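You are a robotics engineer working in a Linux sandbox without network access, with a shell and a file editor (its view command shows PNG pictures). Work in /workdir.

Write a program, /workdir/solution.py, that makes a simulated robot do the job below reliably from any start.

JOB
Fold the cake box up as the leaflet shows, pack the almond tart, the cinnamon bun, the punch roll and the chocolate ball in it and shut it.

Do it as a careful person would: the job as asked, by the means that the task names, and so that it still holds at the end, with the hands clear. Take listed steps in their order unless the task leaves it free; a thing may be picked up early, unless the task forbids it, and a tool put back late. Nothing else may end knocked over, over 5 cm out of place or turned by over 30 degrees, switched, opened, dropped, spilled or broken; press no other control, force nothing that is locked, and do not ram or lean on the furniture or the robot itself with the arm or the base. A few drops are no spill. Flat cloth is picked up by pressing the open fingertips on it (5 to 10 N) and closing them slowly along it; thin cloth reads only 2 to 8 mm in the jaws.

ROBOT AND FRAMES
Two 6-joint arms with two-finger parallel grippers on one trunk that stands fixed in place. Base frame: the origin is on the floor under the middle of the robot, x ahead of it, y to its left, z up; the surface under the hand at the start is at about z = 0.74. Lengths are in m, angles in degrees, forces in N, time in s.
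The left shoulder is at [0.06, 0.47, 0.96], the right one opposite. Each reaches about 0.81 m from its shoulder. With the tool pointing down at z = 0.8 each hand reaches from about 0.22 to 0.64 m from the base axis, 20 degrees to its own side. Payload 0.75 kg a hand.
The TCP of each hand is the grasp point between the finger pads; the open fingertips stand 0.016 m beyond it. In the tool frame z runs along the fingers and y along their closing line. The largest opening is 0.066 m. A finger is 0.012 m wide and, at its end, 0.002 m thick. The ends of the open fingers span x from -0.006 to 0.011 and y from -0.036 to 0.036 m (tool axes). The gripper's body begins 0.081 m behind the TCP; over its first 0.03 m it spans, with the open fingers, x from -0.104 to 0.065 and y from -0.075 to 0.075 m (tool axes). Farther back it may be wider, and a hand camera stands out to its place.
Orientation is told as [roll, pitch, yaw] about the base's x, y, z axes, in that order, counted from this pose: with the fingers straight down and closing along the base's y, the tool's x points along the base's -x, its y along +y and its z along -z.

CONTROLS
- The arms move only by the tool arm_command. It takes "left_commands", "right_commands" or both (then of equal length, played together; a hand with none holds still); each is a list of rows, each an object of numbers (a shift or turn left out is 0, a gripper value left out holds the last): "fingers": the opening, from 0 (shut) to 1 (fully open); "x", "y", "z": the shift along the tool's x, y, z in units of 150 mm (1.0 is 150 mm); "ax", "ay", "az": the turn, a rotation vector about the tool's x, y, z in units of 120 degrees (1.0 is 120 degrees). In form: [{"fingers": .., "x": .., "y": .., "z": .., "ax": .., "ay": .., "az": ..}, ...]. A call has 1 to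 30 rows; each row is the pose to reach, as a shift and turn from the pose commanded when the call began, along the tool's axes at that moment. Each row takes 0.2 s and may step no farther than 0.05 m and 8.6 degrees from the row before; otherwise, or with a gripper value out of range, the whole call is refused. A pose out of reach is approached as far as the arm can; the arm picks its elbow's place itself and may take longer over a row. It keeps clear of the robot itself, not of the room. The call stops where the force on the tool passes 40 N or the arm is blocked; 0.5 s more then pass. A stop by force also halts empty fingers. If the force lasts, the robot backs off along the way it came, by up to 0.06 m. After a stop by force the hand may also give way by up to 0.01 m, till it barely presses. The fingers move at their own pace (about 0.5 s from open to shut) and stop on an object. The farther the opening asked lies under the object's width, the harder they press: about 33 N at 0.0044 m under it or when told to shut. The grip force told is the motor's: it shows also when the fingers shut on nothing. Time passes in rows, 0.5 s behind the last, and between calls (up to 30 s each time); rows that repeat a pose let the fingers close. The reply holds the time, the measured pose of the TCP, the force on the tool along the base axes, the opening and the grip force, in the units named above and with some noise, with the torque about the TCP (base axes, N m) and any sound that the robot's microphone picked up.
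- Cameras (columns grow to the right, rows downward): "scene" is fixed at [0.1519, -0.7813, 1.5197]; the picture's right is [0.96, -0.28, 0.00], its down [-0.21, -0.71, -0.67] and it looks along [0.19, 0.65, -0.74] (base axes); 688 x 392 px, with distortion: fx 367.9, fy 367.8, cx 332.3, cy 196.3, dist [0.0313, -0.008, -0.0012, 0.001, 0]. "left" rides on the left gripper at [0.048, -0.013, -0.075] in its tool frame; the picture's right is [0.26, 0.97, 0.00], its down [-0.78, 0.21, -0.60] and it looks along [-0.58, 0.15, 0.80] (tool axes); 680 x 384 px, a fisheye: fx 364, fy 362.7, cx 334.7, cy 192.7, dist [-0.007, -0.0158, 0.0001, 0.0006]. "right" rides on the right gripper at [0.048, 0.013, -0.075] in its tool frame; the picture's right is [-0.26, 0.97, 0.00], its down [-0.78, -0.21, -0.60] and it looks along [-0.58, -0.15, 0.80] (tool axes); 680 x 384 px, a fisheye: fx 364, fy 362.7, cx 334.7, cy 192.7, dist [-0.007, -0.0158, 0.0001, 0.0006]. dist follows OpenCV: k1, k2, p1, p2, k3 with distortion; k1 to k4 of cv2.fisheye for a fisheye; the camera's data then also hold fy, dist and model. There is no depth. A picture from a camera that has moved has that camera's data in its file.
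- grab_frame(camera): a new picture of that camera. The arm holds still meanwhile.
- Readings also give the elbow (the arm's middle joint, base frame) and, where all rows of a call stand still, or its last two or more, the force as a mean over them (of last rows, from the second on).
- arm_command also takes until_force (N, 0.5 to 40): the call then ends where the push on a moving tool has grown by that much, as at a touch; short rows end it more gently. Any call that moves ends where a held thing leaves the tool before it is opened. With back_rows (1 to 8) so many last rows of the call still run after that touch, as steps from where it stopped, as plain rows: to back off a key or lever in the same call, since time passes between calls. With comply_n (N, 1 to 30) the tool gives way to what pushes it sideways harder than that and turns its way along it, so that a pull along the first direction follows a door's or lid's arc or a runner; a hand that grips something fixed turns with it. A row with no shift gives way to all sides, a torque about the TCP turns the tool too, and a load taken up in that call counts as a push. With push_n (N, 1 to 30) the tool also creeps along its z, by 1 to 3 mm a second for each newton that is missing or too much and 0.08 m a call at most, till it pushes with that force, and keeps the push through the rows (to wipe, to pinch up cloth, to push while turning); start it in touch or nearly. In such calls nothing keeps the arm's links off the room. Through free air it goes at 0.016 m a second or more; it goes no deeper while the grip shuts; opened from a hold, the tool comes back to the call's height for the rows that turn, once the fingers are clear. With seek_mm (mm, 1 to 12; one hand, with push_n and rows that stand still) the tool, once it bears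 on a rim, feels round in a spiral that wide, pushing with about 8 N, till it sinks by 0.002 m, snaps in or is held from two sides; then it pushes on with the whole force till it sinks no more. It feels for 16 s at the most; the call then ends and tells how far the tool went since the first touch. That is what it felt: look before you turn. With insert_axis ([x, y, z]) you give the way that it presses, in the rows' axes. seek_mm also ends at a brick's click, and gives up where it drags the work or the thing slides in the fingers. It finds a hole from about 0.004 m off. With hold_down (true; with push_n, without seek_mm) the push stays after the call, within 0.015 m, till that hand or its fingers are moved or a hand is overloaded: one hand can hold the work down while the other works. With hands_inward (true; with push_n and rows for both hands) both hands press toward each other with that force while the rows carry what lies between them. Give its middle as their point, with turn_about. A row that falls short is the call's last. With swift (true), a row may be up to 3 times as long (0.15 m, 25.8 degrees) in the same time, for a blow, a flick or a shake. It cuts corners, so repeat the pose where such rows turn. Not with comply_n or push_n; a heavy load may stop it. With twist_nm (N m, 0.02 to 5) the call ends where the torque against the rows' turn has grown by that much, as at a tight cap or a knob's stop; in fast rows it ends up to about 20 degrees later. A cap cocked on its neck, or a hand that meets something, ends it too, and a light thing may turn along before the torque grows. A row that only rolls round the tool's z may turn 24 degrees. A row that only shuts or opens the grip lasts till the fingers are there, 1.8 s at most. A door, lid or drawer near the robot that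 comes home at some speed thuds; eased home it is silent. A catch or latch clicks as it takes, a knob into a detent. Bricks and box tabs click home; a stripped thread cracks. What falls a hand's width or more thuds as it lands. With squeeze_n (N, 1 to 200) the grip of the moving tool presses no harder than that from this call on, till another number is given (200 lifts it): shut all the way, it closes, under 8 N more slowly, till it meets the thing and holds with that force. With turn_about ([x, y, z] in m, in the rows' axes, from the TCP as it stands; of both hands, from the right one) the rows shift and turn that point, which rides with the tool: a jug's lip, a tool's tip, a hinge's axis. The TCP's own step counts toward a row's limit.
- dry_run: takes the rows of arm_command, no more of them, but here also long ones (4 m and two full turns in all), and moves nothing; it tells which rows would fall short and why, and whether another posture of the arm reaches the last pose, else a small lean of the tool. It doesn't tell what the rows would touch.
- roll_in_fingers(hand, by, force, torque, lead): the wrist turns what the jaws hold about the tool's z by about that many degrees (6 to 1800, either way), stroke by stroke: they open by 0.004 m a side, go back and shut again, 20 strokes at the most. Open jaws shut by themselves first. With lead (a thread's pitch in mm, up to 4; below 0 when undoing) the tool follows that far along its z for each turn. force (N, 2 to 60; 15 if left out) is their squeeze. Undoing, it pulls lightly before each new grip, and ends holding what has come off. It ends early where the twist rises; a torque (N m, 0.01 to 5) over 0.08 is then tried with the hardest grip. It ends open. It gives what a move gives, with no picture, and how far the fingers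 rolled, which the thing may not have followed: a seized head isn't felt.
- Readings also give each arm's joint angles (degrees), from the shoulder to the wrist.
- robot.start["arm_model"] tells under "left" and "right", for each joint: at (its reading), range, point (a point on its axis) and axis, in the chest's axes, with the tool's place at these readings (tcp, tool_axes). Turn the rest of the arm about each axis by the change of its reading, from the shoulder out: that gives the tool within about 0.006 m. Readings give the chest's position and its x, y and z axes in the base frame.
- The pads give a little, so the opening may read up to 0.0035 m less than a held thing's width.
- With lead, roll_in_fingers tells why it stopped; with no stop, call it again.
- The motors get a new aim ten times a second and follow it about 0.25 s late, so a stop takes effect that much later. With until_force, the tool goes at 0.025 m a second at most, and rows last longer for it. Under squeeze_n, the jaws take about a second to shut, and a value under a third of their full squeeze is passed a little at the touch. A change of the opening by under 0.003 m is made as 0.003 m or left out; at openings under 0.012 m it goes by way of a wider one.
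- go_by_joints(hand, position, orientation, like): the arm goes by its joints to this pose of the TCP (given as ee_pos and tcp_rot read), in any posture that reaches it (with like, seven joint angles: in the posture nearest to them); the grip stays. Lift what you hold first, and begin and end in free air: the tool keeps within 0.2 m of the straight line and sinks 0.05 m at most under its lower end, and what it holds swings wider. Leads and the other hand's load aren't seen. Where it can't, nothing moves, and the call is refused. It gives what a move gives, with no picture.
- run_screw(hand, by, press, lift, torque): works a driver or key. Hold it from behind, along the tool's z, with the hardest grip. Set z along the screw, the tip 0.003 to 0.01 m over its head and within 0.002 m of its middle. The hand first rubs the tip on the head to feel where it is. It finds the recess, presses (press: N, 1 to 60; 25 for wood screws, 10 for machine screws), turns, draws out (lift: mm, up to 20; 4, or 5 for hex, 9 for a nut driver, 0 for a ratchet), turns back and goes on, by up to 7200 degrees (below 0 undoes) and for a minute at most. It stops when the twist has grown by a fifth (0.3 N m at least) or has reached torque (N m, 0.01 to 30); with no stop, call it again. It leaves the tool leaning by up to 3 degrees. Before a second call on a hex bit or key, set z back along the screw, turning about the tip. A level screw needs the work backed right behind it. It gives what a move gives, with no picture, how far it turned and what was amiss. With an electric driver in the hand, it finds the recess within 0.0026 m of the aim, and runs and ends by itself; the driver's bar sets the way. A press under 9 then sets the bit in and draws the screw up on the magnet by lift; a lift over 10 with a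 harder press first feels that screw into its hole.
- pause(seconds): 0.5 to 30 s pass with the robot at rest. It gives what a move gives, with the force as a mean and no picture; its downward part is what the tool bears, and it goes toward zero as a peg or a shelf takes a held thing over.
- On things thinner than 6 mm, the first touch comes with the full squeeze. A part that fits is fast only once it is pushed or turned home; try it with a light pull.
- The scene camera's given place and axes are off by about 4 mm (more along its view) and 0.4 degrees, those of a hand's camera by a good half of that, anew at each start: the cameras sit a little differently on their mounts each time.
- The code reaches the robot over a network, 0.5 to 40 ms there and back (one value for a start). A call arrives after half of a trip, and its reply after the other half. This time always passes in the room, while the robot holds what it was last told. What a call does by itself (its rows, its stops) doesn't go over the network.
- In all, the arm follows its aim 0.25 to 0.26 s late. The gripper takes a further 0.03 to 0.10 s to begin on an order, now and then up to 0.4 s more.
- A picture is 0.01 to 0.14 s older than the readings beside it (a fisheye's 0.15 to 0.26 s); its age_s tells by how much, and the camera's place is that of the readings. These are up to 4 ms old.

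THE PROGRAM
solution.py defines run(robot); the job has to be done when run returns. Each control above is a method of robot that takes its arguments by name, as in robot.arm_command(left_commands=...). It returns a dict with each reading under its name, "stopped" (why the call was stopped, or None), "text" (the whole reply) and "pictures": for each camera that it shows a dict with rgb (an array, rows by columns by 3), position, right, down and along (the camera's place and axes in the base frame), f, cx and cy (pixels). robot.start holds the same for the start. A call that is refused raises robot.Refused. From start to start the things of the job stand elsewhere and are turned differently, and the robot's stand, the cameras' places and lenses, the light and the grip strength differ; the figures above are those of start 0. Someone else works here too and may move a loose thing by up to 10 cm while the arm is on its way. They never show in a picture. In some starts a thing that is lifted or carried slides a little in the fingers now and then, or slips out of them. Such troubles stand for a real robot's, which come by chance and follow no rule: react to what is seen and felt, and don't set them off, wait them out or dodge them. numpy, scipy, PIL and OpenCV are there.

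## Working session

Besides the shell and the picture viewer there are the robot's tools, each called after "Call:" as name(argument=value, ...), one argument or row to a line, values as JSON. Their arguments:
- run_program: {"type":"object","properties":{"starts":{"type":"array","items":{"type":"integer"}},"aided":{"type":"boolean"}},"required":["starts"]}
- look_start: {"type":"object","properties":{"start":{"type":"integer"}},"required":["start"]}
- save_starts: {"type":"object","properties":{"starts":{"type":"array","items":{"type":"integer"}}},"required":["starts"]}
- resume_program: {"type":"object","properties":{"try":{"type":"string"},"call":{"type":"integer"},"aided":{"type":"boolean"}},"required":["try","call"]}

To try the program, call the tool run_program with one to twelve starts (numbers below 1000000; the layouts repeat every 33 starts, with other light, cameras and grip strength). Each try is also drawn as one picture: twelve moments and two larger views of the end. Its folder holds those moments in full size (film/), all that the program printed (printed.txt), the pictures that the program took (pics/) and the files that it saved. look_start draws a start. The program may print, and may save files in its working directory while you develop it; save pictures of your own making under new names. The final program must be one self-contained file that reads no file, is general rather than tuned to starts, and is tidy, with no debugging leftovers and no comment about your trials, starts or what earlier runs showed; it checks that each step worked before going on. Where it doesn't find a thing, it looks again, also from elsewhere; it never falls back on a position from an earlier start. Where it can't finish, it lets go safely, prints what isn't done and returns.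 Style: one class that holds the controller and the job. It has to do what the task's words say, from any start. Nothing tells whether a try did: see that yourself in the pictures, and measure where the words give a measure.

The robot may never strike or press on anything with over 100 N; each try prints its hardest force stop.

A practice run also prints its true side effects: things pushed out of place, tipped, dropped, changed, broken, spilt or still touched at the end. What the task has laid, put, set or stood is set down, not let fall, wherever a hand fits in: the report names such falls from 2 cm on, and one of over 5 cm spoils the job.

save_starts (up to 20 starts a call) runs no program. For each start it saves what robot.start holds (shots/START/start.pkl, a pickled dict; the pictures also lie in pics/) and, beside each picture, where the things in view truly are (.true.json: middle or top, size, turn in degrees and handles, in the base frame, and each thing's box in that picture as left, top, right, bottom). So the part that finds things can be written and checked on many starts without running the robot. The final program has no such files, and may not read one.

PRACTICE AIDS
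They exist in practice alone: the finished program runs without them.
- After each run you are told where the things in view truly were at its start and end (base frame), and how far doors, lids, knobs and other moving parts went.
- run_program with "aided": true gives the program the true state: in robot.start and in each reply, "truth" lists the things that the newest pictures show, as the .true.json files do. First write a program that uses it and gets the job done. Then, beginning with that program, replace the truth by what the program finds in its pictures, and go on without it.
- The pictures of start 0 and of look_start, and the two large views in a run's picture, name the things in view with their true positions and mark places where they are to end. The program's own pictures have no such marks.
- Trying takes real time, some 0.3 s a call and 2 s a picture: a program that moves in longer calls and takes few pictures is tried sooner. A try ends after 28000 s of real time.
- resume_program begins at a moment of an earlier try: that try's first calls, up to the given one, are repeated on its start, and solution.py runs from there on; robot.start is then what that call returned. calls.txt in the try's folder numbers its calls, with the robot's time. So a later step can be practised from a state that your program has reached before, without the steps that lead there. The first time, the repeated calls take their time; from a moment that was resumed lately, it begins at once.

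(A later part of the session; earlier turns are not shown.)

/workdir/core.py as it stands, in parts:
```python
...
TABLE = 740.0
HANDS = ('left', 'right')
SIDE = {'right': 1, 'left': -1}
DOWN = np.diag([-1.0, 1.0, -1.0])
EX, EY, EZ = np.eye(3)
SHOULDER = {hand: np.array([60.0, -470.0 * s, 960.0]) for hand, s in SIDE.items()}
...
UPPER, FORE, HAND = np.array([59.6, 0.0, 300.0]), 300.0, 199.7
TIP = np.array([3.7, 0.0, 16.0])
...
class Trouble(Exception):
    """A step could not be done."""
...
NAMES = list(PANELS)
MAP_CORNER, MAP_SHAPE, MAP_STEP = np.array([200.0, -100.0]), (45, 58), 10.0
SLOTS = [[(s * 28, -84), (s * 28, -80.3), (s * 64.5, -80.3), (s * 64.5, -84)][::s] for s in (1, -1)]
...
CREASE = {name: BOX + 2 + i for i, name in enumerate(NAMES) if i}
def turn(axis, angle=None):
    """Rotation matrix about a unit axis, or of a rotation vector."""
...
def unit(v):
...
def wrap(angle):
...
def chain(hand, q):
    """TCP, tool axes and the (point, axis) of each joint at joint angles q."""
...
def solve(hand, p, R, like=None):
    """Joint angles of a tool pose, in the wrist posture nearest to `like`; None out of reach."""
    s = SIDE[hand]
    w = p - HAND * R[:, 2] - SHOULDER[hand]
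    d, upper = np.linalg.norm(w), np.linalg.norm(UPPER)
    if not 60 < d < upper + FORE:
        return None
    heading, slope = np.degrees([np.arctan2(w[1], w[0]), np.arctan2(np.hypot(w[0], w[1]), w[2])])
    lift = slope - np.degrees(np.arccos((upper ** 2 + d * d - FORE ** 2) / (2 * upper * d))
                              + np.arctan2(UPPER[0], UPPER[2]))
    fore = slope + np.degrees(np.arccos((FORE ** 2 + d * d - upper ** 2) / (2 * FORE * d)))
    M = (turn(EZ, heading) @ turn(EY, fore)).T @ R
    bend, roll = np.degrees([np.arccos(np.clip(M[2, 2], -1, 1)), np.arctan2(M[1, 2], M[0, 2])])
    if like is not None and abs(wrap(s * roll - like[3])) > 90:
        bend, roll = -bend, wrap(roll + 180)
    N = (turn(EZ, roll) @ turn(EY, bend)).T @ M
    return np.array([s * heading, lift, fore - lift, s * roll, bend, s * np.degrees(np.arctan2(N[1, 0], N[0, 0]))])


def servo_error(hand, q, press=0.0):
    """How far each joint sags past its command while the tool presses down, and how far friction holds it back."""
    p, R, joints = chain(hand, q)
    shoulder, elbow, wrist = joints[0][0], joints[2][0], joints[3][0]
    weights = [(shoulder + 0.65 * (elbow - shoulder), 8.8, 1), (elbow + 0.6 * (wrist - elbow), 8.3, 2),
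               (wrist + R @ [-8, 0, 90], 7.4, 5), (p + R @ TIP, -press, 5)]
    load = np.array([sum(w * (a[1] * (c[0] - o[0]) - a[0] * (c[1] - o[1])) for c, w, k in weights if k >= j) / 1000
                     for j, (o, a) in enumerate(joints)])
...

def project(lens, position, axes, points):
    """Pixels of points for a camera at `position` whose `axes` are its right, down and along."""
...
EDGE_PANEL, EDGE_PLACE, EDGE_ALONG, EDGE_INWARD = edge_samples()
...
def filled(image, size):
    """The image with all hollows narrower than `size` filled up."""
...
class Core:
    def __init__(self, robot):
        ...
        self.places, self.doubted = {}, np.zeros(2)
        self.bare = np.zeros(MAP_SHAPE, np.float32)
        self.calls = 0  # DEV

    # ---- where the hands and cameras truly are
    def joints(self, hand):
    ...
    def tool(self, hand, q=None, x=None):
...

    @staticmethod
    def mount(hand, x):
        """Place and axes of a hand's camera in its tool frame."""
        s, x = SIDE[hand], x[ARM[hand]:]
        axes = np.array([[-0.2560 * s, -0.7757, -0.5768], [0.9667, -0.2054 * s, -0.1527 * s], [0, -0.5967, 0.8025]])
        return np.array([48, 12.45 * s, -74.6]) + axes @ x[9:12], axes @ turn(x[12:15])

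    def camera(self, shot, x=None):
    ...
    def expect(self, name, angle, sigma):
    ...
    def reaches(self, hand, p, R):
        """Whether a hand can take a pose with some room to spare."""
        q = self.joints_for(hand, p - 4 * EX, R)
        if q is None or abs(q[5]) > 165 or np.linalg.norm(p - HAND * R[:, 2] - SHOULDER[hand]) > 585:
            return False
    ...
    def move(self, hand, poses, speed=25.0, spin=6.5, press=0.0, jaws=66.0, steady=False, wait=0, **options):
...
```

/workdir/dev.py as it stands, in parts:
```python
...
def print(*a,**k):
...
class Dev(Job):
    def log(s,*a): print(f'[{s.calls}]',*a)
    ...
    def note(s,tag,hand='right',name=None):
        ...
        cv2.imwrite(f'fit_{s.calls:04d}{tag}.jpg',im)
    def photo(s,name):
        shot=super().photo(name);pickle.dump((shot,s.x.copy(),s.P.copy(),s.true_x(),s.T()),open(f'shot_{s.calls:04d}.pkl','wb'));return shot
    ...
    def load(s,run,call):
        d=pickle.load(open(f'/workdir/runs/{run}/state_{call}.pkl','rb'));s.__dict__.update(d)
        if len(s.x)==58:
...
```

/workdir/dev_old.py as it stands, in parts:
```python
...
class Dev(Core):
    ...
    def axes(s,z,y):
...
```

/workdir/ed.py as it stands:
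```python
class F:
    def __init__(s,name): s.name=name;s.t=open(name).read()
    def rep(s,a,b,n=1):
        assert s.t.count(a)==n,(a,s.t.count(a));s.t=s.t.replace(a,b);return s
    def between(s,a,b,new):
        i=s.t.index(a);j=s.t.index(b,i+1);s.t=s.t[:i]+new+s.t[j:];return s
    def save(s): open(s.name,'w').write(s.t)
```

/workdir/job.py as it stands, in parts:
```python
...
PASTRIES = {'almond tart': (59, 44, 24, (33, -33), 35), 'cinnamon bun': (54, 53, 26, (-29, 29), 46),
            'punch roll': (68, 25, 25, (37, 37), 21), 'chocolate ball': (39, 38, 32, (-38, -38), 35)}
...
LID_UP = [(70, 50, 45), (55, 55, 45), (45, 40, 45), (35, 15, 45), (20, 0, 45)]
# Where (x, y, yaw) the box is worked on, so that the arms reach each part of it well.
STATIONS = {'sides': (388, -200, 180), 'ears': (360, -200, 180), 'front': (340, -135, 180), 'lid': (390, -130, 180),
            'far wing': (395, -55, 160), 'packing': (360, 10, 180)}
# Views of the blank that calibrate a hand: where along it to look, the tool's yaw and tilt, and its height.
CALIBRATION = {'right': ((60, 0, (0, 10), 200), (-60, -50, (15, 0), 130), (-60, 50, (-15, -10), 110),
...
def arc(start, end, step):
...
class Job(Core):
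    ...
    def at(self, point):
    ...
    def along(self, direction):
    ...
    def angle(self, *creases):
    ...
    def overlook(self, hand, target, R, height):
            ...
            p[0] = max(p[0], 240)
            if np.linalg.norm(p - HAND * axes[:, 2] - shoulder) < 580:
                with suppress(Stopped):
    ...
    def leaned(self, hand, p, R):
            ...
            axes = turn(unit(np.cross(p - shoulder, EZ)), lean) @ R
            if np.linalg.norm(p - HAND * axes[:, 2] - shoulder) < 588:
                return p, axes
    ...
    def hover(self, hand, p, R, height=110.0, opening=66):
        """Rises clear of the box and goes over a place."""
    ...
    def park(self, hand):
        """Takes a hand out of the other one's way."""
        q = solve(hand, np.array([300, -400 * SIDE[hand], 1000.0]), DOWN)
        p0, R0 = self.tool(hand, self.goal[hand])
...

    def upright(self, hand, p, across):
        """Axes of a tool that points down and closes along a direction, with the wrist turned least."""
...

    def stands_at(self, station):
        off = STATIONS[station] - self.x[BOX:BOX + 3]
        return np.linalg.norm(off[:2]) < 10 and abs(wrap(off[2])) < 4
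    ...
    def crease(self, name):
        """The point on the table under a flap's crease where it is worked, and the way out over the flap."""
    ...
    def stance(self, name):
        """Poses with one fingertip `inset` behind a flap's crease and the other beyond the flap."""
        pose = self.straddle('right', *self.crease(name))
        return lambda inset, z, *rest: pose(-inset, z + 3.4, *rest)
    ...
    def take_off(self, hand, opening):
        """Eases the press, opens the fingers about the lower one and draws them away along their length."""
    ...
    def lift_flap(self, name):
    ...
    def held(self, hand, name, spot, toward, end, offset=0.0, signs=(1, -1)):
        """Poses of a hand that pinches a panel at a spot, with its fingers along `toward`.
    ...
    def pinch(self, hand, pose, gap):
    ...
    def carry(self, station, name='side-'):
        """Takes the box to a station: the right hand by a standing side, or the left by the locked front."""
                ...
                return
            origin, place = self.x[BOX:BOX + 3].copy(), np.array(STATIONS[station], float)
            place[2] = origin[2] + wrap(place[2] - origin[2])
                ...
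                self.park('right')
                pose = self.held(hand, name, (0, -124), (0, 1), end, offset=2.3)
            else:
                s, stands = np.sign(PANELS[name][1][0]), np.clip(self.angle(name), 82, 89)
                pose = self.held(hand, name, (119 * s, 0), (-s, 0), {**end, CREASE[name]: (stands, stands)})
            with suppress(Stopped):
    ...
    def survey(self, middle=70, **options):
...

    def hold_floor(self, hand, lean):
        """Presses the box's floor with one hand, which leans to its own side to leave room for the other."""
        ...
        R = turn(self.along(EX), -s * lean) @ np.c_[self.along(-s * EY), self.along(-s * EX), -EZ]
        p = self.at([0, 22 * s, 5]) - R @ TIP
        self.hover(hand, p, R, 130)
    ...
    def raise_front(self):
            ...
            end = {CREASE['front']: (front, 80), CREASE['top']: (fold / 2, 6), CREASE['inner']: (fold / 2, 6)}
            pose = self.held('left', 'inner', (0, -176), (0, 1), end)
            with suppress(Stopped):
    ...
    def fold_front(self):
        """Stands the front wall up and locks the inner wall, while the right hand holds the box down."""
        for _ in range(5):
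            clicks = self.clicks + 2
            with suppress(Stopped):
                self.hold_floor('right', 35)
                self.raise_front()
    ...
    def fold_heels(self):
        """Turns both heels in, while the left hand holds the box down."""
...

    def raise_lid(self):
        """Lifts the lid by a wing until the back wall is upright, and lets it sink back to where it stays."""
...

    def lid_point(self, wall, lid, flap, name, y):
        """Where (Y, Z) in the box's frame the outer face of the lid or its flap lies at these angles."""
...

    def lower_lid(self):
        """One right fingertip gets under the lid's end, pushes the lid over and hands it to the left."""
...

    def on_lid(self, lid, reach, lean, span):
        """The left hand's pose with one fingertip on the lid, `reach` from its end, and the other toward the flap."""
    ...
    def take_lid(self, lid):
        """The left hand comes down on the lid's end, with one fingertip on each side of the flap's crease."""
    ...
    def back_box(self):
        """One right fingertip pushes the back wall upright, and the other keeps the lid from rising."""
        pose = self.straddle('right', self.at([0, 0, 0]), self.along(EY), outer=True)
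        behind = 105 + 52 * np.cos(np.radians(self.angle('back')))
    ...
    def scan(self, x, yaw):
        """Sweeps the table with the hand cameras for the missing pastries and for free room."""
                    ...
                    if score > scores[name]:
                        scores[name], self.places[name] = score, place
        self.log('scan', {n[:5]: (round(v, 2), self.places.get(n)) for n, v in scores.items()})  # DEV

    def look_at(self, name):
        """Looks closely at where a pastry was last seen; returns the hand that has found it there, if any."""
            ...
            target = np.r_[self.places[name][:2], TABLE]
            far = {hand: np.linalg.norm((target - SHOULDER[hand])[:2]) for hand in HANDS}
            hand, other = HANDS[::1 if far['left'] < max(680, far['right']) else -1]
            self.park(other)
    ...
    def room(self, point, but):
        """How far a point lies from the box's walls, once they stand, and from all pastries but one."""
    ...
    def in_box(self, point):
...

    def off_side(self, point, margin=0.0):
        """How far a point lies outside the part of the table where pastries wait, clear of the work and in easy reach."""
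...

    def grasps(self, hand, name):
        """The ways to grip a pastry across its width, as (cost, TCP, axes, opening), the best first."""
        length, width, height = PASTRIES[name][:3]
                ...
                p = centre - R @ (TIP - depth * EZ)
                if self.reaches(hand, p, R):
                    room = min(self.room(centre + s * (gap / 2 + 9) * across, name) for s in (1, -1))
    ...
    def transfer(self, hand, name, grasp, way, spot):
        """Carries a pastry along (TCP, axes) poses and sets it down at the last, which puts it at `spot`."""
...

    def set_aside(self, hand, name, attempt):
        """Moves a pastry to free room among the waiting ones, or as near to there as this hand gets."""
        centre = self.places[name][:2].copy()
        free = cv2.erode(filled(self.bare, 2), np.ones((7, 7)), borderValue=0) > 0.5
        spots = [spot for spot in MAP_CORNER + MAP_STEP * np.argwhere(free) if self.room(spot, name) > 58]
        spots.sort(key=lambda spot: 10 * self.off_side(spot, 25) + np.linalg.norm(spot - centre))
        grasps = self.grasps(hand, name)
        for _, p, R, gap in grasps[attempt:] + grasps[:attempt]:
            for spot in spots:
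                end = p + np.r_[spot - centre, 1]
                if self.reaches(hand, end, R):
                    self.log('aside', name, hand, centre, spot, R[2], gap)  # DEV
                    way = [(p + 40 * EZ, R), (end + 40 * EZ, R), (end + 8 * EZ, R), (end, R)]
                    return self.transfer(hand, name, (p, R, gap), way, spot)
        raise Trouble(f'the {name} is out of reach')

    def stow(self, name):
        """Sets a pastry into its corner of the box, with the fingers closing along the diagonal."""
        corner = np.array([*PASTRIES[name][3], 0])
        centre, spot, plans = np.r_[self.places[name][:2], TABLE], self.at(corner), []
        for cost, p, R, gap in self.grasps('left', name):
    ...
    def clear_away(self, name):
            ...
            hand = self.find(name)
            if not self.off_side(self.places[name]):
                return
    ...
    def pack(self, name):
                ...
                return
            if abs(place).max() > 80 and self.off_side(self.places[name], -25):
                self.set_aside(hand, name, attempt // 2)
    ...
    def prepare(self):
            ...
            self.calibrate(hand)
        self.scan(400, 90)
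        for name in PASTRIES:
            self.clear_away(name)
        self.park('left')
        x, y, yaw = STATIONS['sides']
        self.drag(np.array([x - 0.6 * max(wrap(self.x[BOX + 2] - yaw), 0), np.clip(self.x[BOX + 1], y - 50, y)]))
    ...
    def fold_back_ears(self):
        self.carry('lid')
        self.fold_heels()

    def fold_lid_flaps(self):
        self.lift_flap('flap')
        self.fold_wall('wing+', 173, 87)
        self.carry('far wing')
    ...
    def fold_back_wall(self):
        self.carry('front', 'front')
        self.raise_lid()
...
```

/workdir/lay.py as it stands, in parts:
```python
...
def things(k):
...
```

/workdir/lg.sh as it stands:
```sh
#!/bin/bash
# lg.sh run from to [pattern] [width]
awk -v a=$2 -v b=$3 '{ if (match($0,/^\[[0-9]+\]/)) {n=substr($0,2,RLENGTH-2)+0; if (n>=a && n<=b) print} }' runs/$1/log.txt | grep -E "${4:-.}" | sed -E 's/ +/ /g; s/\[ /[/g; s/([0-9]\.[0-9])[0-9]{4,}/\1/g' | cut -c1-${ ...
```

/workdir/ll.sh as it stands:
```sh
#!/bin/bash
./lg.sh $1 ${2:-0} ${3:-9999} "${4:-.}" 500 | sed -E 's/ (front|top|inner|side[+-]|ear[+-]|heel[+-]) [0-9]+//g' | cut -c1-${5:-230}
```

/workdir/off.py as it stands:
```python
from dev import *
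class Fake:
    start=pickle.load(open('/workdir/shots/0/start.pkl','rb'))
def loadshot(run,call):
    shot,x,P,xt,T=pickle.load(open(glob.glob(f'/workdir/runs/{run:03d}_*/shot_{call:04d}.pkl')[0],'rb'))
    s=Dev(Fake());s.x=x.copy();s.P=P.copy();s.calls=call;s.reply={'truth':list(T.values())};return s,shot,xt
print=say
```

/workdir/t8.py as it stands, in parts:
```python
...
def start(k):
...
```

View /workdir/v.jpg

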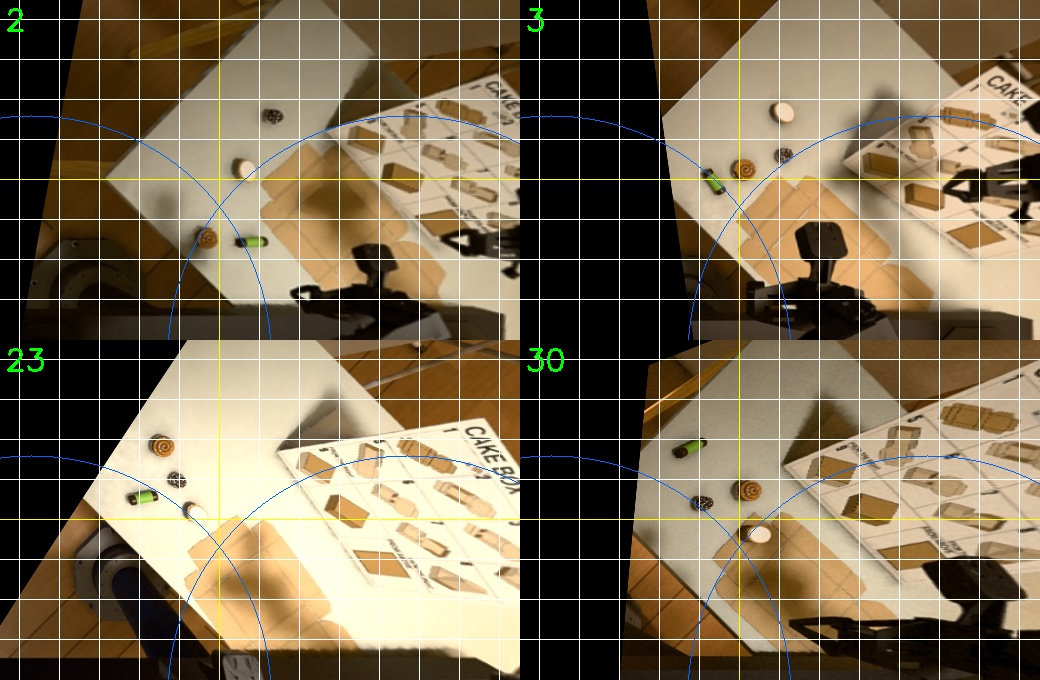

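```bash
cd /workdir && python3 - <<'E'
from lay import things
import cv2,numpy as np,pickle
for k in (0,2,3,23,30):
    T=things(k);print(k,[(n,t.get('centre'),t.get('size') if 'cake' not in n and n[:3] not in('alm','cin','pun','cho') else '',t.get('yaw'),t.get('tilt')) for n,t in T.items() if not n.startswith('cake box ')])
print([j['range'] for j in pickle.load(open('shots/2/start.pkl','rb'))['arm_model']['right']['joints']])
ims=[cv2.imread(f'shots/{k}/pics/000_{c}.png')[:384,:680] for k,c in((3,'scene'),(3,'right'),(23,'scene'),(30,'scene'))]
cv2.imwrite('v.jpg',np.vstack([np.hstack(ims[:2]),np.hstack(ims[2:])]))
E
```

```text
0 [('cake box', [0.326, -0.18, 0.741], '', 170.0, 0), ('almond tart', [0.408, 0.156, 0.752], '', -26.0, 0), ('cinnamon bun', [0.459, 0.294, 0.753], '', -19.0, 0), ('punch roll', [0.585, 0.226, 0.752], '', 94.0, 0), ('chocolate ball', [0.262, 0.103, 0.756], '', -24.0, 0)]
2 [('cake box', [0.383, -0.293, 0.741], '', 131.0, 0), ('almond tart', [0.511, -0.059, 0.752], '', -165.0, 0), ('cinnamon bun', [0.345, 0.038, 0.753], '', -76.0, 0), ('punch roll', [0.334, -0.075, 0.752], '', 93.0, 0), ('chocolate ball', [0.645, -0.131, 0.756], '', -16.0, 0)]
3 [('cake box', [0.319, -0.183, 0.741], '', 137.0, 0), ('almond tart', [0.658, -0.099, 0.752], '', -138.0, 0), ('cinnamon bun', [0.52, -0.003, 0.753], '', 117.0, 0), ('punch roll', [0.492, 0.069, 0.752], '', -145.0, 0), ('chocolate ball', [0.556, -0.103, 0.756], '', -136.0, 0)]
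23 [('cake box', [0.309, -0.1, 0.741], '', 127.0, 0), ('almond tart', [0.516, 0.062, 0.752], '', 40.0, 0), ('cinnamon bun', [0.685, 0.146, 0.753], '', -47.0, 0), ('punch roll', [0.557, 0.194, 0.752], '', -79.0, 0), ('chocolate ball', [0.599, 0.107, 0.756], '', 108.0, 0)]
30 [('cake box', [0.333, -0.13, 0.741], '', 138.0, 0), ('almond tart', [0.466, -0.026, 0.754], '', -95.0, 0), ('cinnamon bun', [0.573, -0.009, 0.753], '', -43.0, 0), ('punch roll', [0.678, 0.13, 0.752], '', 117.0, 0), ('chocolate ball', [0.542, 0.1, 0.756], '', -70.0, 0)]Traceback (most recent call last):
  File "<stdin>", line 5, in <module>
KeyError: 'joints'
```

View /workdir/v.jpg

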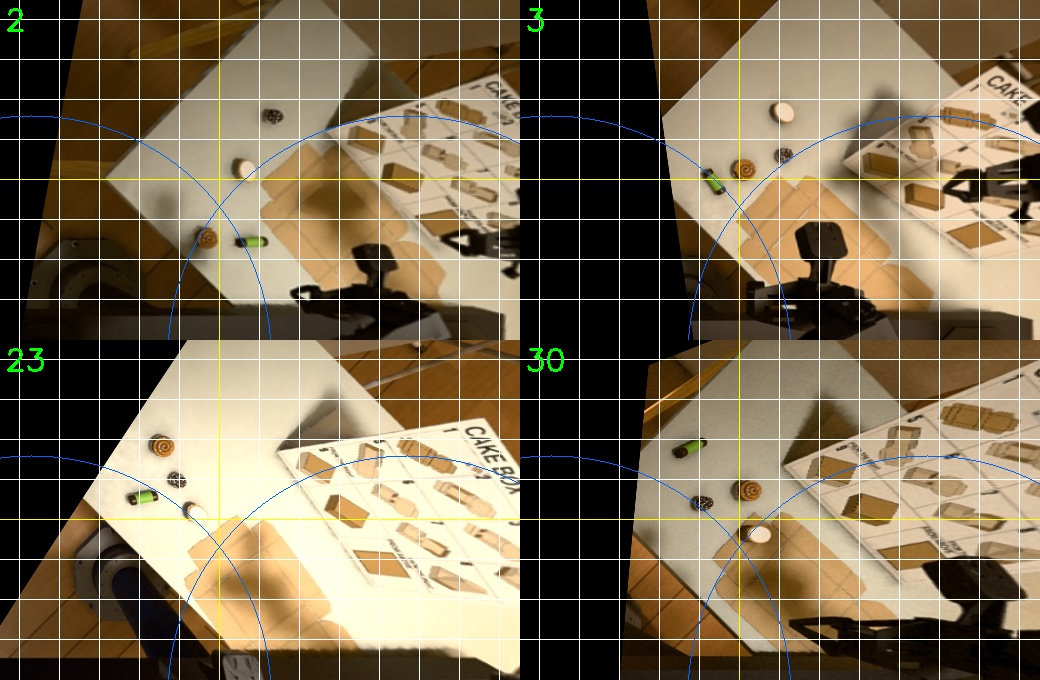

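```bash
cd /workdir && python3 - <<'E'
import cv2,numpy as np,pickle
m=pickle.load(open('shots/2/start.pkl','rb'))['arm_model']['right'];print(m.get('range') or str(m)[:900])
ims=[cv2.imread(f'shots/{k}/pics/000_{c}.png')[:384,:680] for k,c in((3,'scene'),(3,'right'),(23,'scene'),(30,'scene'))]
cv2.imwrite('v.jpg',np.vstack([np.hstack(ims[:2]),np.hstack(ims[2:])]))
E
```

```text
[[-175.0, 175.0], [-104.0, 70.0], [0.0, 0.0], [2.0, 178.0], [-175.0, 175.0], [-105.0, 126.0], [-175.0, 175.0]]
```

View /workdir/v.jpg

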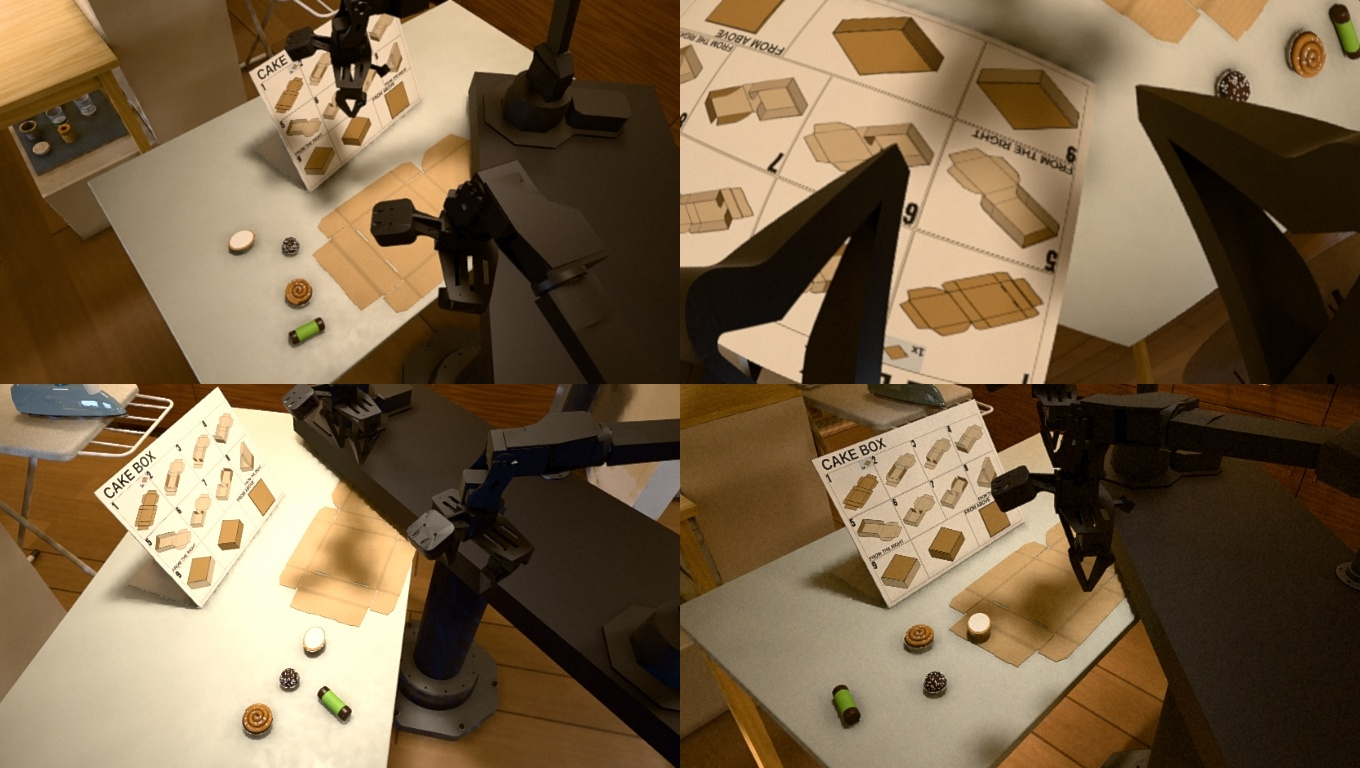

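```bash
cd /workdir && cat > t22.py <<'E'
from off import *
from scipy.optimize import least_squares
def cam(k):
    class R: start=pickle.load(open(f'/workdir/shots/{k}/start.pkl','rb'))
    s=Dev(R());shot=dict(R.start['pictures']['scene'],name='scene');return s,shot
def ground(s,shot,uv,z=740.):
    return least_squares(lambda p:project(shot,*s.camera(shot),np.array([[*p,z]]))[0]-uv,[400,-100]).x
ims=[]
for k in (2,3,23,30):
    s,shot=cam(k);im=cv2.resize((255*(shot['rgb'][...,::-1]/255.)**(2.5 if k==23 else .9)).astype(np.uint8),None,fx=1,fy=1)
    print(k,s.robot.start['right_ee_pos'],s.robot.start['left_ee_pos'],shot['position'])
    if k==2: cv2.imwrite('v.jpg',im)
E
python3 t22.py
```

```text
2 [0.3868, -0.2922, 1.0235] [0.2869, 0.0292, 1.042] [0.6 1.  2.1]
3 [0.4563, -0.3, 0.9969] [0.2821, 0.0616, 1.039] [0.4 0.3 1.6]
23 [0.3377, -0.0991, 1.0354] [0.3471, 0.2329, 1.0081] [0.8 0.5 1.5]
30 [0.3313, -0.121, 1.0489] [0.3272, 0.1336, 0.9941] [0.5 0.7 1.4]
```

View /workdir/v.jpg

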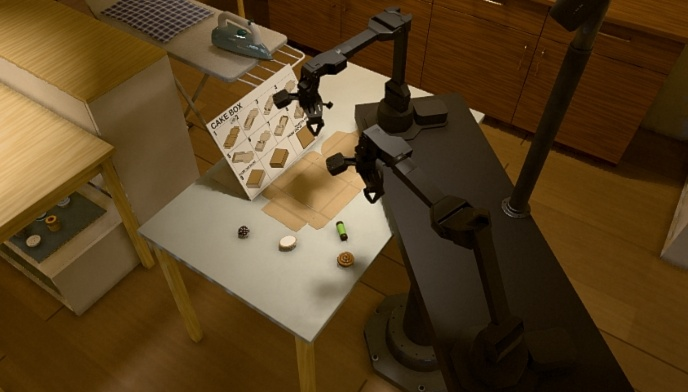

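```bash
cd /workdir && cat >> t22.py <<'E'
D={2:([(250,201),(318,140),(290,64),(205,126)],[(311,338),(390,236)],(383,-293)),3:([(308,191),(423,100),(395,14),(250,68)],[(310,384),(445,302)],(319,-183)),
23:([(202,224),(285,112),(220,4),(95,106)],[(380,384),(415,175)],(309,-100)),30:([(208,223),(345,140),(288,2),(132,75)],[(255,384),(455,237)],(333,-130))}
L={}
for k,(c,e,b) in D.items():
    s,shot=cam(k)
    def corners(p):
        x,y,a,w,h,t=p;d=turn(EZ,a)@EX;n=np.cross(EZ,d);up=EZ*np.cos(np.radians(t))+n*np.sin(np.radians(t));o=np.array([x,y,740])
        return np.array([o,o+w*d,o+w*d+h*up,o+h*up])
    w=np.ones((4,1));w[2]=0.05 if k==3 else 1
    r=least_squares(lambda p:((project(shot,*s.camera(shot),corners(p))-c)*w).ravel(),[600,-200,-135,400,300,20])
    E=[ground(s,shot,np.array(u)) for u in e];d=unit(E[0]-E[1]);n=np.array([d[1],-d[0]]);C=corners(r.x);L[k]=C
    print(k,'fit',r.x,round(r.cost,1),'edge dir',round(np.degrees(np.arctan2(d[1],d[0])),1),'edge from origin',round(E[0]@n),'blank v,u',round((b-E[0])@n),round(b@d),'leaflet v',(C[:,:2]-E[0])@n,'u',C[:,:2]@d,'top z',round(C[2,2]),'shoulders v,u',[(round((SHOULDER[h][:2]-E[0])@n),round(SHOULDER[h][:2]@d)) for h in HANDS],'corner u',round(E[0]@d))
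pickle.dump(L,open('leaflets.pkl','wb'))
E
python3 t22.py | tail -4
```

```text
2 fit [ 630.8 -257.  -136.7  400.3  306.1   25. ] 7.3 edge dir 44.9 edge from origin 158 blank v,u 320 64 leaflet v [470.  458.6 588.  599.3] u [ 264.9 -135.2 -138.8  261.3] top z 1017 shoulders v,u [(-448, 374), (217, -290)] corner u 548
3 fit [ 546.3 -258.9 -127.2  424.4  306.5   29. ] 1.3 edge dir 38.1 edge from origin 168 blank v,u 173 138 leaflet v [372.9 480.4 624.  516.6] u [ 269.8 -140.7 -103.1  307.4] top z 1008 shoulders v,u [(-501, 337), (239, -243)] corner u 467
23 fit [ 669.1 -141.6 -145.7  404.9  302.3   29. ] 1.7 edge dir 43.1 edge from origin 139 blank v,u 145 157 leaflet v [421.6 359.7 504.7 566.6] u [391.8  -8.3 -30.8 369.4] top z 1004 shoulders v,u [(-441, 365), (245, -277)] corner u 628
30 fit [ 629.6 -101.8 -132.9  422.1  313.9   28. ] 55.2 edge dir 37.2 edge from origin 125 blank v,u 180 187 leaflet v [336.7 409.4 554.5 481.8] u [440.2  24.4  49.8 465.6] top z 1017 shoulders v,u [(-463, 332), (286, -236)] corner u 577
```

```bash
cd /workdir && for s in 10 24 32; do ./ll.sh 083_start$s 850 9999 "raised|lowered|forked|upright| 45:| 66:" 170 | sed -E 's/ op.*\] [0-9]+//'; done; ./ll.sh 083_start24 400 600 "sleeve" 100 | head -6;  python3 - <<'E'
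import pickle,glob,numpy as np,cv2
ims=[]
for d in sorted(glob.glob('runs/07[78]_*')+glob.glob('runs/083_*')):
    f=sorted(glob.glob(d+'/state_*.pkl'),key=lambda f:int(f.split('_')[-1][:-4]))
    if not f: continue
    b=pickle.load(open(f[0],'rb'))['bare'];print(d.split('start')[1],round(float(b[5:14,28:40].mean()),2),end='; ')
E
```

```text
[981] raised: tips [-80. 52.4 146. ] [-79.3 52.4 146. ] lid 2 flap 54 wing- 91
[982] lowered: tips [-79.8 165.7 125.7] [-79.1 165.7 125.7] flap 54 wing- 91
[1160] forked: tips [1.2 231.7 79. ] [0.6 285.5 41.4] back 21 flap 54 wing+ 88 wing- 91
[1161] upright: tips [1.9 31.9 198.5] [1.5 97.9 198.8] back 82 lid 6 flap 54 wing+ 88 wing- 91
[1162] 45: tips [1.6 -62.7 206.7] [1.6 -15.9 160.2] lid 43 flap 54 wing+ 88 wing- 91
[1163] 66: tips [3.3 0.7 101.1] [3.4 12.1 89.6] back 90 lid 65 flap 54 wing+ 88 wing- 91
[891] raised: tips [-80.1 54. 146.1] [-79.1 54. 146.1] lid 2 flap 55 wing- 91
[892] lowered: tips [-79.7 167.1 125.4] [-78.7 167.2 125.4] lid 2 flap 55 wing- 91
[1068] forked: tips [2.5 233.6 77.9] [2.4 287.5 40.2] back 21 flap 55 wing+ 88 wing- 91
[1069] upright: tips [1.3 34. 199.3] [1.2 99.8 199.6] back 82 lid 6 flap 55 wing+ 88 wing- 91
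[1070] 45: tips [1.8 -64.4 204.6] [1.3 -17.9 158.1] lid 45 flap 55 wing+ 88 wing- 91
[1071] 66: tips [2.2 -1. 100.6] [2.1 10.5 89. ] back 90 lid 66 flap 55 wing+ 88 wing- 91
[900] raised: tips [-85.2 59.6 144.2] [-84.5 59.7 144.2] flap 55 wing- 91
[901] lowered: tips [-83.4 170.7 125.1] [-82.7 170.7 125.1] flap 55 wing- 92
[1112] forked: tips [-5. 237.2 78.7] [-5.3 291.1 41.1] back 21 flap 54 wing+ 90 wing- 92
[1113] upright: tips [-5.5 36.4 199.5] [-5. 102.4 199.7] back 83 lid 6 flap 54 wing+ 90 wing- 92
[1114] 45: tips [-4.9 -58.3 204.2] [-5.2 -11.8 157.7] lid 45 flap 54 wing+ 90 wing- 92
[1115] 66: tips [-3.4 2.4 100.6] [-3.6 13.8 89.1] back 90 lid 66 flap 54 wing+ 90 wing- 92
[509] sleeve 44 press 0: tips [28.4 -163.6 27.5] [28.3 -139.6 54. ] op 35.7 g 0.0 F [4. -5. 3.] | bo
[510] sleeve 60 press 0: tips [27. -129.5 43.4] [26.9 -105.6 69.9] op 35.7 g 0.0 F [3. -7. 4.] | box
[511] sleeve 66 press 0: tips [27.3 -100.3 46.2] [27. -78.5 70.2] op 32.5 g 0.1 F [4. -8. 3.] | box 
[512] sleeve 76 press 3: tips [27. -92.6 35. ] [26.7 -65.3 65.4] op 40.9 g 0.5 F [4. -6. 4.] | box [
[516] sleeve 100 press 13: tips [26.3 -89.2 28.8] [26.3 -58. 56.3] op 41.6 g 2.9 F [2. -3. 9.] | box
[520] sleeve 125 press 8: tips [26.7 -89.9 24.6] [26.6 -59.9 41.2] op 34.3 g 1.0 F [-1. 1. 5.] | box
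0 1.0; 1 0.96; 4 0.8; 5 0.78; 6 0.75; 9 0.82; 11 0.77; 12 0.96; 13 0.98; 14 1.0; 15 0.79; 16 1.0; 17 0.94; 18 0.96; 19 0.76; 20 0.59; 7 0.99; 8 0.64; 10 1.0; 21 1.0; 22 0.76; 24 0.99; 25 1.0; 26 1.0; 27 1.0; 28 0.94; 29 0.95; 32 1.0; 
```

```bash
cd /workdir && python3 - <<'E'
import numpy as np
for k,(n,t,y) in dict(sides=(355,190,135),ears=(362,135,135),front=(292,222,137),heels=(292,280,145),lid=(328,322,144),pack=(275,290,153)).items(): print(k,round(.7071*(n+t)),round(.7071*(t-n)),y)
from ed import F
c=F('core.py')
c.rep("MAP_CORNER, MAP_SHAPE, MAP_STEP = np.array([200.0, -100.0]), (45, 58), 10.0","MAP_CORNER, MAP_SHAPE, MAP_STEP = np.array([200.0, -100.0]), (54, 58), 10.0")
c.rep("    if like is not None and abs(wrap(s * roll - like[3])) > 90:","    if abs(roll) > 145 if like is None else abs(wrap(s * roll - like[3])) > 90:")
c.rep('''def servo_error(''','''def stretch(hand, p, R=DOWN):
    """How far the wrist is from the shoulder at a tool pose, or when the tool points down at a place on the table."""
    return np.linalg.norm(np.r_[p, TABLE + 20][:3] - HAND * R[:, 2] - SHOULDER[hand])


def servo_error(''')
c.rep("np.linalg.norm(p - HAND * R[:, 2] - SHOULDER[hand]) > 585","stretch(hand, p, R) > 585")
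c.rep("        self.bare = np.zeros(MAP_SHAPE, np.float32)\n","        self.bare = np.zeros(MAP_SHAPE, np.float32)\n        self.layout = None\n")
c.save()
f=F('job.py')
f.between("# Where (x, y, yaw) the box is worked on","# Views of the blank",'''# How the work is laid out on a table that stands square to the robot, and on one that stands at an angle:
# the stations (x, y, yaw) where the arms reach each part of the box, the line (normal, distance) beyond which
# the pastries wait, and how far the right hand slants aside so that its wrist is never stretched straight.
SQUARE = {'sides': (388, -200, 180), 'ears': (360, -200, 180), 'front': (340, -135, 180), 'heels': (390, -130, 180),
          'lid': (390, -130, 180), 'far wing': (395, -55, 160), 'back': (340, -135, 180), 'packing': (360, 10, 180),
          'waiting': ((0, 1), 175), 'slant': 0}
OBLIQUE = {'sides': (385, -117, 135), 'ears': (351, -161, 135), 'front': (363, -49, 137), 'heels': (404, -8, 145),
           'lid': (460, -4, 144), 'far wing': (460, -4, 144), 'back': (400, 11, 153), 'packing': (400, 11, 153),
           'waiting': ((0.707, 0.707), 475), 'slant': 22}
''')
f.rep("if np.linalg.norm(p - HAND * axes[:, 2] - shoulder) < 580:","if stretch(hand, p, axes) < 580:")
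f.rep("if np.linalg.norm(p - HAND * axes[:, 2] - shoulder) < 588:","if stretch(hand, p, axes) < 588:")
f.rep("np.array([300, -400 * SIDE[hand], 1000.0])","np.array([300, -400 * SIDE[hand], TABLE + 310])")
f.rep("off = STATIONS[station] -","off = self.layout[station] -").rep("np.array(STATIONS[station], float)","np.array(self.layout[station], float)")
f.rep("pose = self.straddle('right', *self.crease(name))","pose = self.straddle('right', *self.crease(name), pitch=self.layout['slant'] * (name == 'inner'))")
f.rep("pose = self.held(hand, name, (0, -124), (0, 1), end, offset=2.3)","pose = self.held(hand, name, (30, -124), (0, 1), end, offset=2.3)")
f.rep("(119 * s, 0), (-s, 0)","(119 * s, 40), (-s, 0)")
f.rep("pose = self.held('left', 'inner', (0, -176), (0, 1), end)","pose = self.held('left', 'inner', (20, -176), (0, 1), end)")
f.rep("def hold_floor(self, hand, lean):","def hold_floor(self, hand, lean, offset=22):").rep("p = self.at([0, 22 * s, 5]) - R @ TIP","p = self.at([0, offset * s, 5]) - R @ TIP")
f.rep("""while the right hand holds the box down.\"\"\"
        for _ in range(5):""","""while the right hand holds the box down.\"\"\"
        stance = (22, 48) if self.layout['slant'] else (35, 22)
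        for _ in range(5):""").rep("self.hold_floor('right', 35)","self.hold_floor('right', *stance)",2)
f.between("    def raise_lid(self):","    def lid_point(",'''    def lift_lid(self):
        """Lifts the lid by a wing as far toward upright as the arm reaches, and lets it sink; returns that angle."""
        for most in (92, 86, 80, 76, 72):
            with suppress(Trouble):
                pose = self.held('right', 'wing-', (-109, 232), unit([1, -1]), {CREASE['back']: (self.angle('back'), most)}, signs=(-1,))
                if stretch('right', *pose(1)[:2]) < 597:
                    break
        else:
            raise Trouble('the lid is out of reach')
        self.pinch('right', pose, 30)
        self.move('right', [pose(share) for share in arc(0, 1, 0.07)], wait=1)
        self.note('raised')  # DEV
        self.move('right', [pose(share) for share in arc(1, 0.5, 0.07)], wait=1)
        self.note('lowered')  # DEV
        return most

    def raise_lid(self):
        """Folds the back wall upright, while the left hand holds the box down; the lid's weight then tips it back."""
        for _ in range(5):
            upright = False
            with suppress(Stopped):
                self.hold_floor('left', 28)
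                self.note('held', 'left')  # DEV
                if self.angle('back') < 7:
                    upright = self.lift_lid() > 88
                else:
                    self.stand_lid(14)
                    self.move('right', [self.behind_lid(angle, 0) for angle in arc(96, 18, 6)], speed=15, wait=1)
                    upright = True
            self.take_off('right', max(30, self.gap['right']))
            self.take_off('left', 66)
            self.park('left')
            self.survey(guesses=[{'back': back, 'lid': -1} for back in (20, 32, 10, 0)])
            if upright and self.angle('back') > 10:
                return
        raise Trouble('the back wall does not come up')

''')
f.between("    def lower_lid(self):","    def on_lid(",'''    def behind_lid(self, wall, lid, reach=21, lean=0, span=66):
        """The right hand's pose with one fingertip behind the lid, `reach` from its end, and the other before it."""
        straddle = self.straddle('right', self.at([0, 0, 0]), self.along(EY), outer=True, pitch=-self.layout['slant'])
        if wall + lid >= 90:
            return straddle(*self.lid_point(wall, lid, 0, 'lid', 307 - reach), -lean, span)
        lean = np.clip(0.7 * (70 - wall - lid), 0, 35)
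        return straddle(*(self.lid_point(wall, lid, 0, 'lid', 307) - (reach + lean / 4) * turn(EZ, lean)[1::-1, 0]), -lean, span)

    def stand_lid(self, over):
        """One right fingertip gets under the lid's end and pushes it upright and this far over."""
        wall, lid = self.angle('back'), self.angle('lid')
        p, R, _ = self.behind_lid(wall, lid)
        p = p + 12 * unit(self.along(EY) - R[:, 2] * (R[:, 2] @ self.along(EY)))
        p[2] = max(p[2], TABLE + 42)
        self.hover('right', p - 90 * R[:, 2], R, p[2] - TABLE + 90)
        self.move('right', [(p, R, 66)])
        self.note('forked')  # DEV
        self.move('right', [self.behind_lid(angle, lid) for angle in arc(wall, 90, 6)], speed=15, wait=1)
        self.note('upright')  # DEV
        self.move('right', [self.behind_lid(90, angle, 20, angle) for angle in arc(max(lid, 0), over, 5)], speed=12, wait=1)
        self.note('over')  # DEV

    def lower_lid(self):
        """The right hand pushes the lid over and hands it to the left."""
        # The other finger passes over the flap's edge before the hand slides back along the lid.
        self.stand_lid(45)
        self.move('right', [self.behind_lid(90, 45 + 21 * share, 20 + 64 * share, 45, 66 - 50 * share ** 2)
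                            for share in arc(0, 1, 0.1)], speed=10, jaws=8, wait=1)
        self.note('66')  # DEV
        self.expect('back', 90, 2)
        self.take_lid(66)
        p, R = self.tool('right')
        self.move('right', [(p + 15 * EZ, R, None)])

''')
f.rep("pose = self.straddle('right', self.at([0, 0, 0]), self.along(EY), outer=True)","pose = self.straddle('right', self.at([0, 0, 0]), self.along(EY), outer=True, pitch=-self.layout['slant'])")
f.between("    def upright(self, hand, p, across):","    def stands_at(",'''    @staticmethod
    def upright(hand, p, across):
        """Axes of a tool that points down and closes along a direction, with the wrist turned least."""
        across = across * (1 if np.cross(p - SHOULDER[hand], across)[2] > 0 else -1)
        return np.c_[np.cross(across, -EZ), across, -EZ]

''')
f.rep("""                        scores[name], self.places[name] = score, place
""","""                        scores[name], self.places[name] = score, place
        for name in scores.keys() & self.places.keys():
            cv2.circle(self.bare, np.int32(np.round((self.places[name][:2] - MAP_CORNER) / MAP_STEP))[::-1].tolist(), 4, 1, -1)
""")
f.rep("far = {hand: np.linalg.norm((target - SHOULDER[hand])[:2]) for hand in HANDS}\n            hand, other = HANDS[::1 if far['left'] < max(680, far['right']) else -1]",
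      "hand, other = HANDS[::1 if stretch('left', target) < max(690, stretch('right', target)) else -1]")
f.between("    def off_side(","    def grasps(",'''    def in_the_way(self, point, margin=0.0):
        """How far a point lies inside the room that the work needs."""
        normal, distance = self.layout['waiting']
        card = np.linalg.norm(self.in_box(point) - EDGE_PLACE[:, :2], axis=1).min() if self.angle('front') < 45 else np.inf
        return np.maximum(np.array([distance - point[:2] @ normal, 265 - point[0], 50 - card]) + margin, 0).sum()

''')
f.rep('''    def grasps(self, hand, name):
        """The ways to grip a pastry across its width, as (cost, TCP, axes, opening), the best first."""''','''    def grasps(self, hand, name, shift=0.0):
        """The ways to grip a pastry across its width and shift it, as (cost, TCP, axes, opening), the best first."""''')
f.rep("                if self.reaches(hand, p, R):","                if stretch(hand, p + shift, R) < 585 and self.reaches(hand, p, R):")
f.between("    def set_aside(","    def stow(",'''    def set_aside(self, hand, name, attempt):
        """The left hand moves a pastry to free room among the waiting ones; the right brings it to the left."""
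        centre = self.places[name][:2].copy()

        def cost(spot):
            return (10 if hand == 'left' else 0.5) * self.in_the_way(spot, 25) + 0.5 * np.linalg.norm(spot - centre) \\
                + 2 * max(stretch('left', spot), 565) + 2 * max(stretch(hand, spot), 575)
        free = cv2.erode(filled(self.bare, 2), np.ones((7, 7)), borderValue=0) > 0.5
        spots = [spot for spot in MAP_CORNER + MAP_STEP * np.argwhere(free) if self.room(spot, name) > 58 and stretch(hand, spot) < 700]
        for spot in sorted(spots, key=cost)[:60:6]:
            shift = np.r_[spot - centre, 1]
            grasps = self.grasps(hand, name, shift)
            for _, p, R, gap in grasps[attempt:] + grasps[:attempt]:
                if self.reaches(hand, p + shift, R):
                    self.log('aside', name, hand, centre, spot, R[2], gap)  # DEV
                    way = [(p + 40 * EZ, R)] + [(p + shift + rise * EZ, R) for rise in (40, 8, 0)]
                    return self.transfer(hand, name, (p, R, gap), way, spot)
        raise Trouble(f'there is no room for the {name} within reach')

''')
f.rep("if not self.off_side(self.places[name]):","if not self.in_the_way(self.places[name]) and stretch('left', self.places[name][:2]) < 690:")
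f.rep("            if abs(place).max() > 80 and self.off_side(self.places[name], -25):","""            far = stretch('left', self.places[name][:2]) > 615 and attempt < 3
            if abs(place).max() > 80 and (far or hand == 'right' or self.in_the_way(self.places[name], -25)):""")
f.rep("""        self.scan(400, 90)
        for name in PASTRIES:""","""        self.scan(400, 90)
        # A table that stands at an angle leaves a gap in front of the left arm.
        self.layout = SQUARE if self.bare[5:14, 28:40].mean() > 0.3 else OBLIQUE
        self.log('layout', self.bare[5:14, 28:40].mean())  # DEV
        for name in PASTRIES:""")
f.rep("x, y, yaw = STATIONS['sides']","x, y, yaw = self.layout['sides']")
f.rep("""        self.carry('lid')
        self.fold_heels()""","""        self.carry('heels')
        self.fold_heels()""").rep("""        self.lift_flap('flap')
""","""        self.carry('lid')
        self.lift_flap('flap')
""").rep("self.carry('front', 'front')","self.carry('back', 'front')")
f.save()
d=F('dev.py')
d.rep("    def photo(s,name):",'''    HULL=np.array([[x,y,z] for x,ys,zs in((-104,(-28,28),(-81,-150)),(65,(-30,30),(-70,-125)),(-22,(-75,75),(-72,-100)),(22,(-75,75),(-72,-100)),(4,(-36,36),(16,)),(35,(-35,35),(-225,)),(-35,(-35,35),(-225,))) for y in ys for z in zs],float)
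    def near(s,hand,qs):
        k=int(os.getcwd().split('_start')[-1].split('_')[0])%33 if '_start' in os.getcwd() else -1
        L=pickle.load(open('/workdir/leaflets.pkl','rb'))
        worst=(999,);bend=(999,)
        for q in qs:
            p,R,_=chain(hand,q);bend=min(bend,(abs(q[4]),round(q[3])))
            if k in L:
                C=L[k];a,b=C[1]-C[0],C[3]-C[0];pts=p+s.HULL@R.T-C[0]
                u=np.clip(pts@a/(a@a),0,1);v=np.clip(pts@b/(b@b),0,1);n=unit(np.cross(a,b));n*=np.sign(n[2])
                d=np.linalg.norm(pts-u[:,None]*a-v[:,None]*b,axis=1)*np.where((pts@n<0)&(u>0)&(u<1)&(v<1),-1,1)
                worst=min(worst,(round(d.min()),*s.HULL[d.argmin()].tolist()))
        if worst[0]<30: s.log('NEAR leaflet',hand,worst)
        return bend
    def jump(s,hand,q):
        s.near(hand,np.linspace(s.joints(hand),q,8));return super().jump(hand,q)
    def send(s,plans,again=2,**o):
        for hand,plan in plans.items():
            b=s.near(hand,[a for a,_ in plan])
            if b[0]<11: s.log('SINGULAR',hand,round(b[0]),b[1])
        return super().send(plans,again,**o)
    def photo(s,name):''')
d.rep("s.__dict__.update(d)","s.__dict__.update(d);s.layout=OBLIQUE if (d.get('layout') or SQUARE)['slant'] else SQUARE")
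d.save()
E
python3 - <<'E'
import sys;sys.path.insert(0,'/workdir')
from off import *
import job_v12
s=Dev(Fake())
rng=np.random.default_rng(0);bad=0
for k in range(300):
    h=HANDS[k%2];p=np.array([rng.uniform(250,450),-SIDE[h]*rng.uniform(100,400),800]);a=turn(EZ,rng.uniform(0,360))@EX
    bad+=not np.allclose(s.upright(h,p,a),job_v12.Job.upright(s,h,p,a))
print(bad)
E
```

```text
sides 385 -117 135
ears 351 -161 135
front 363 -49 137
heels 404 -8 145
lid 460 -4 144
pack 400 11 153
0
```

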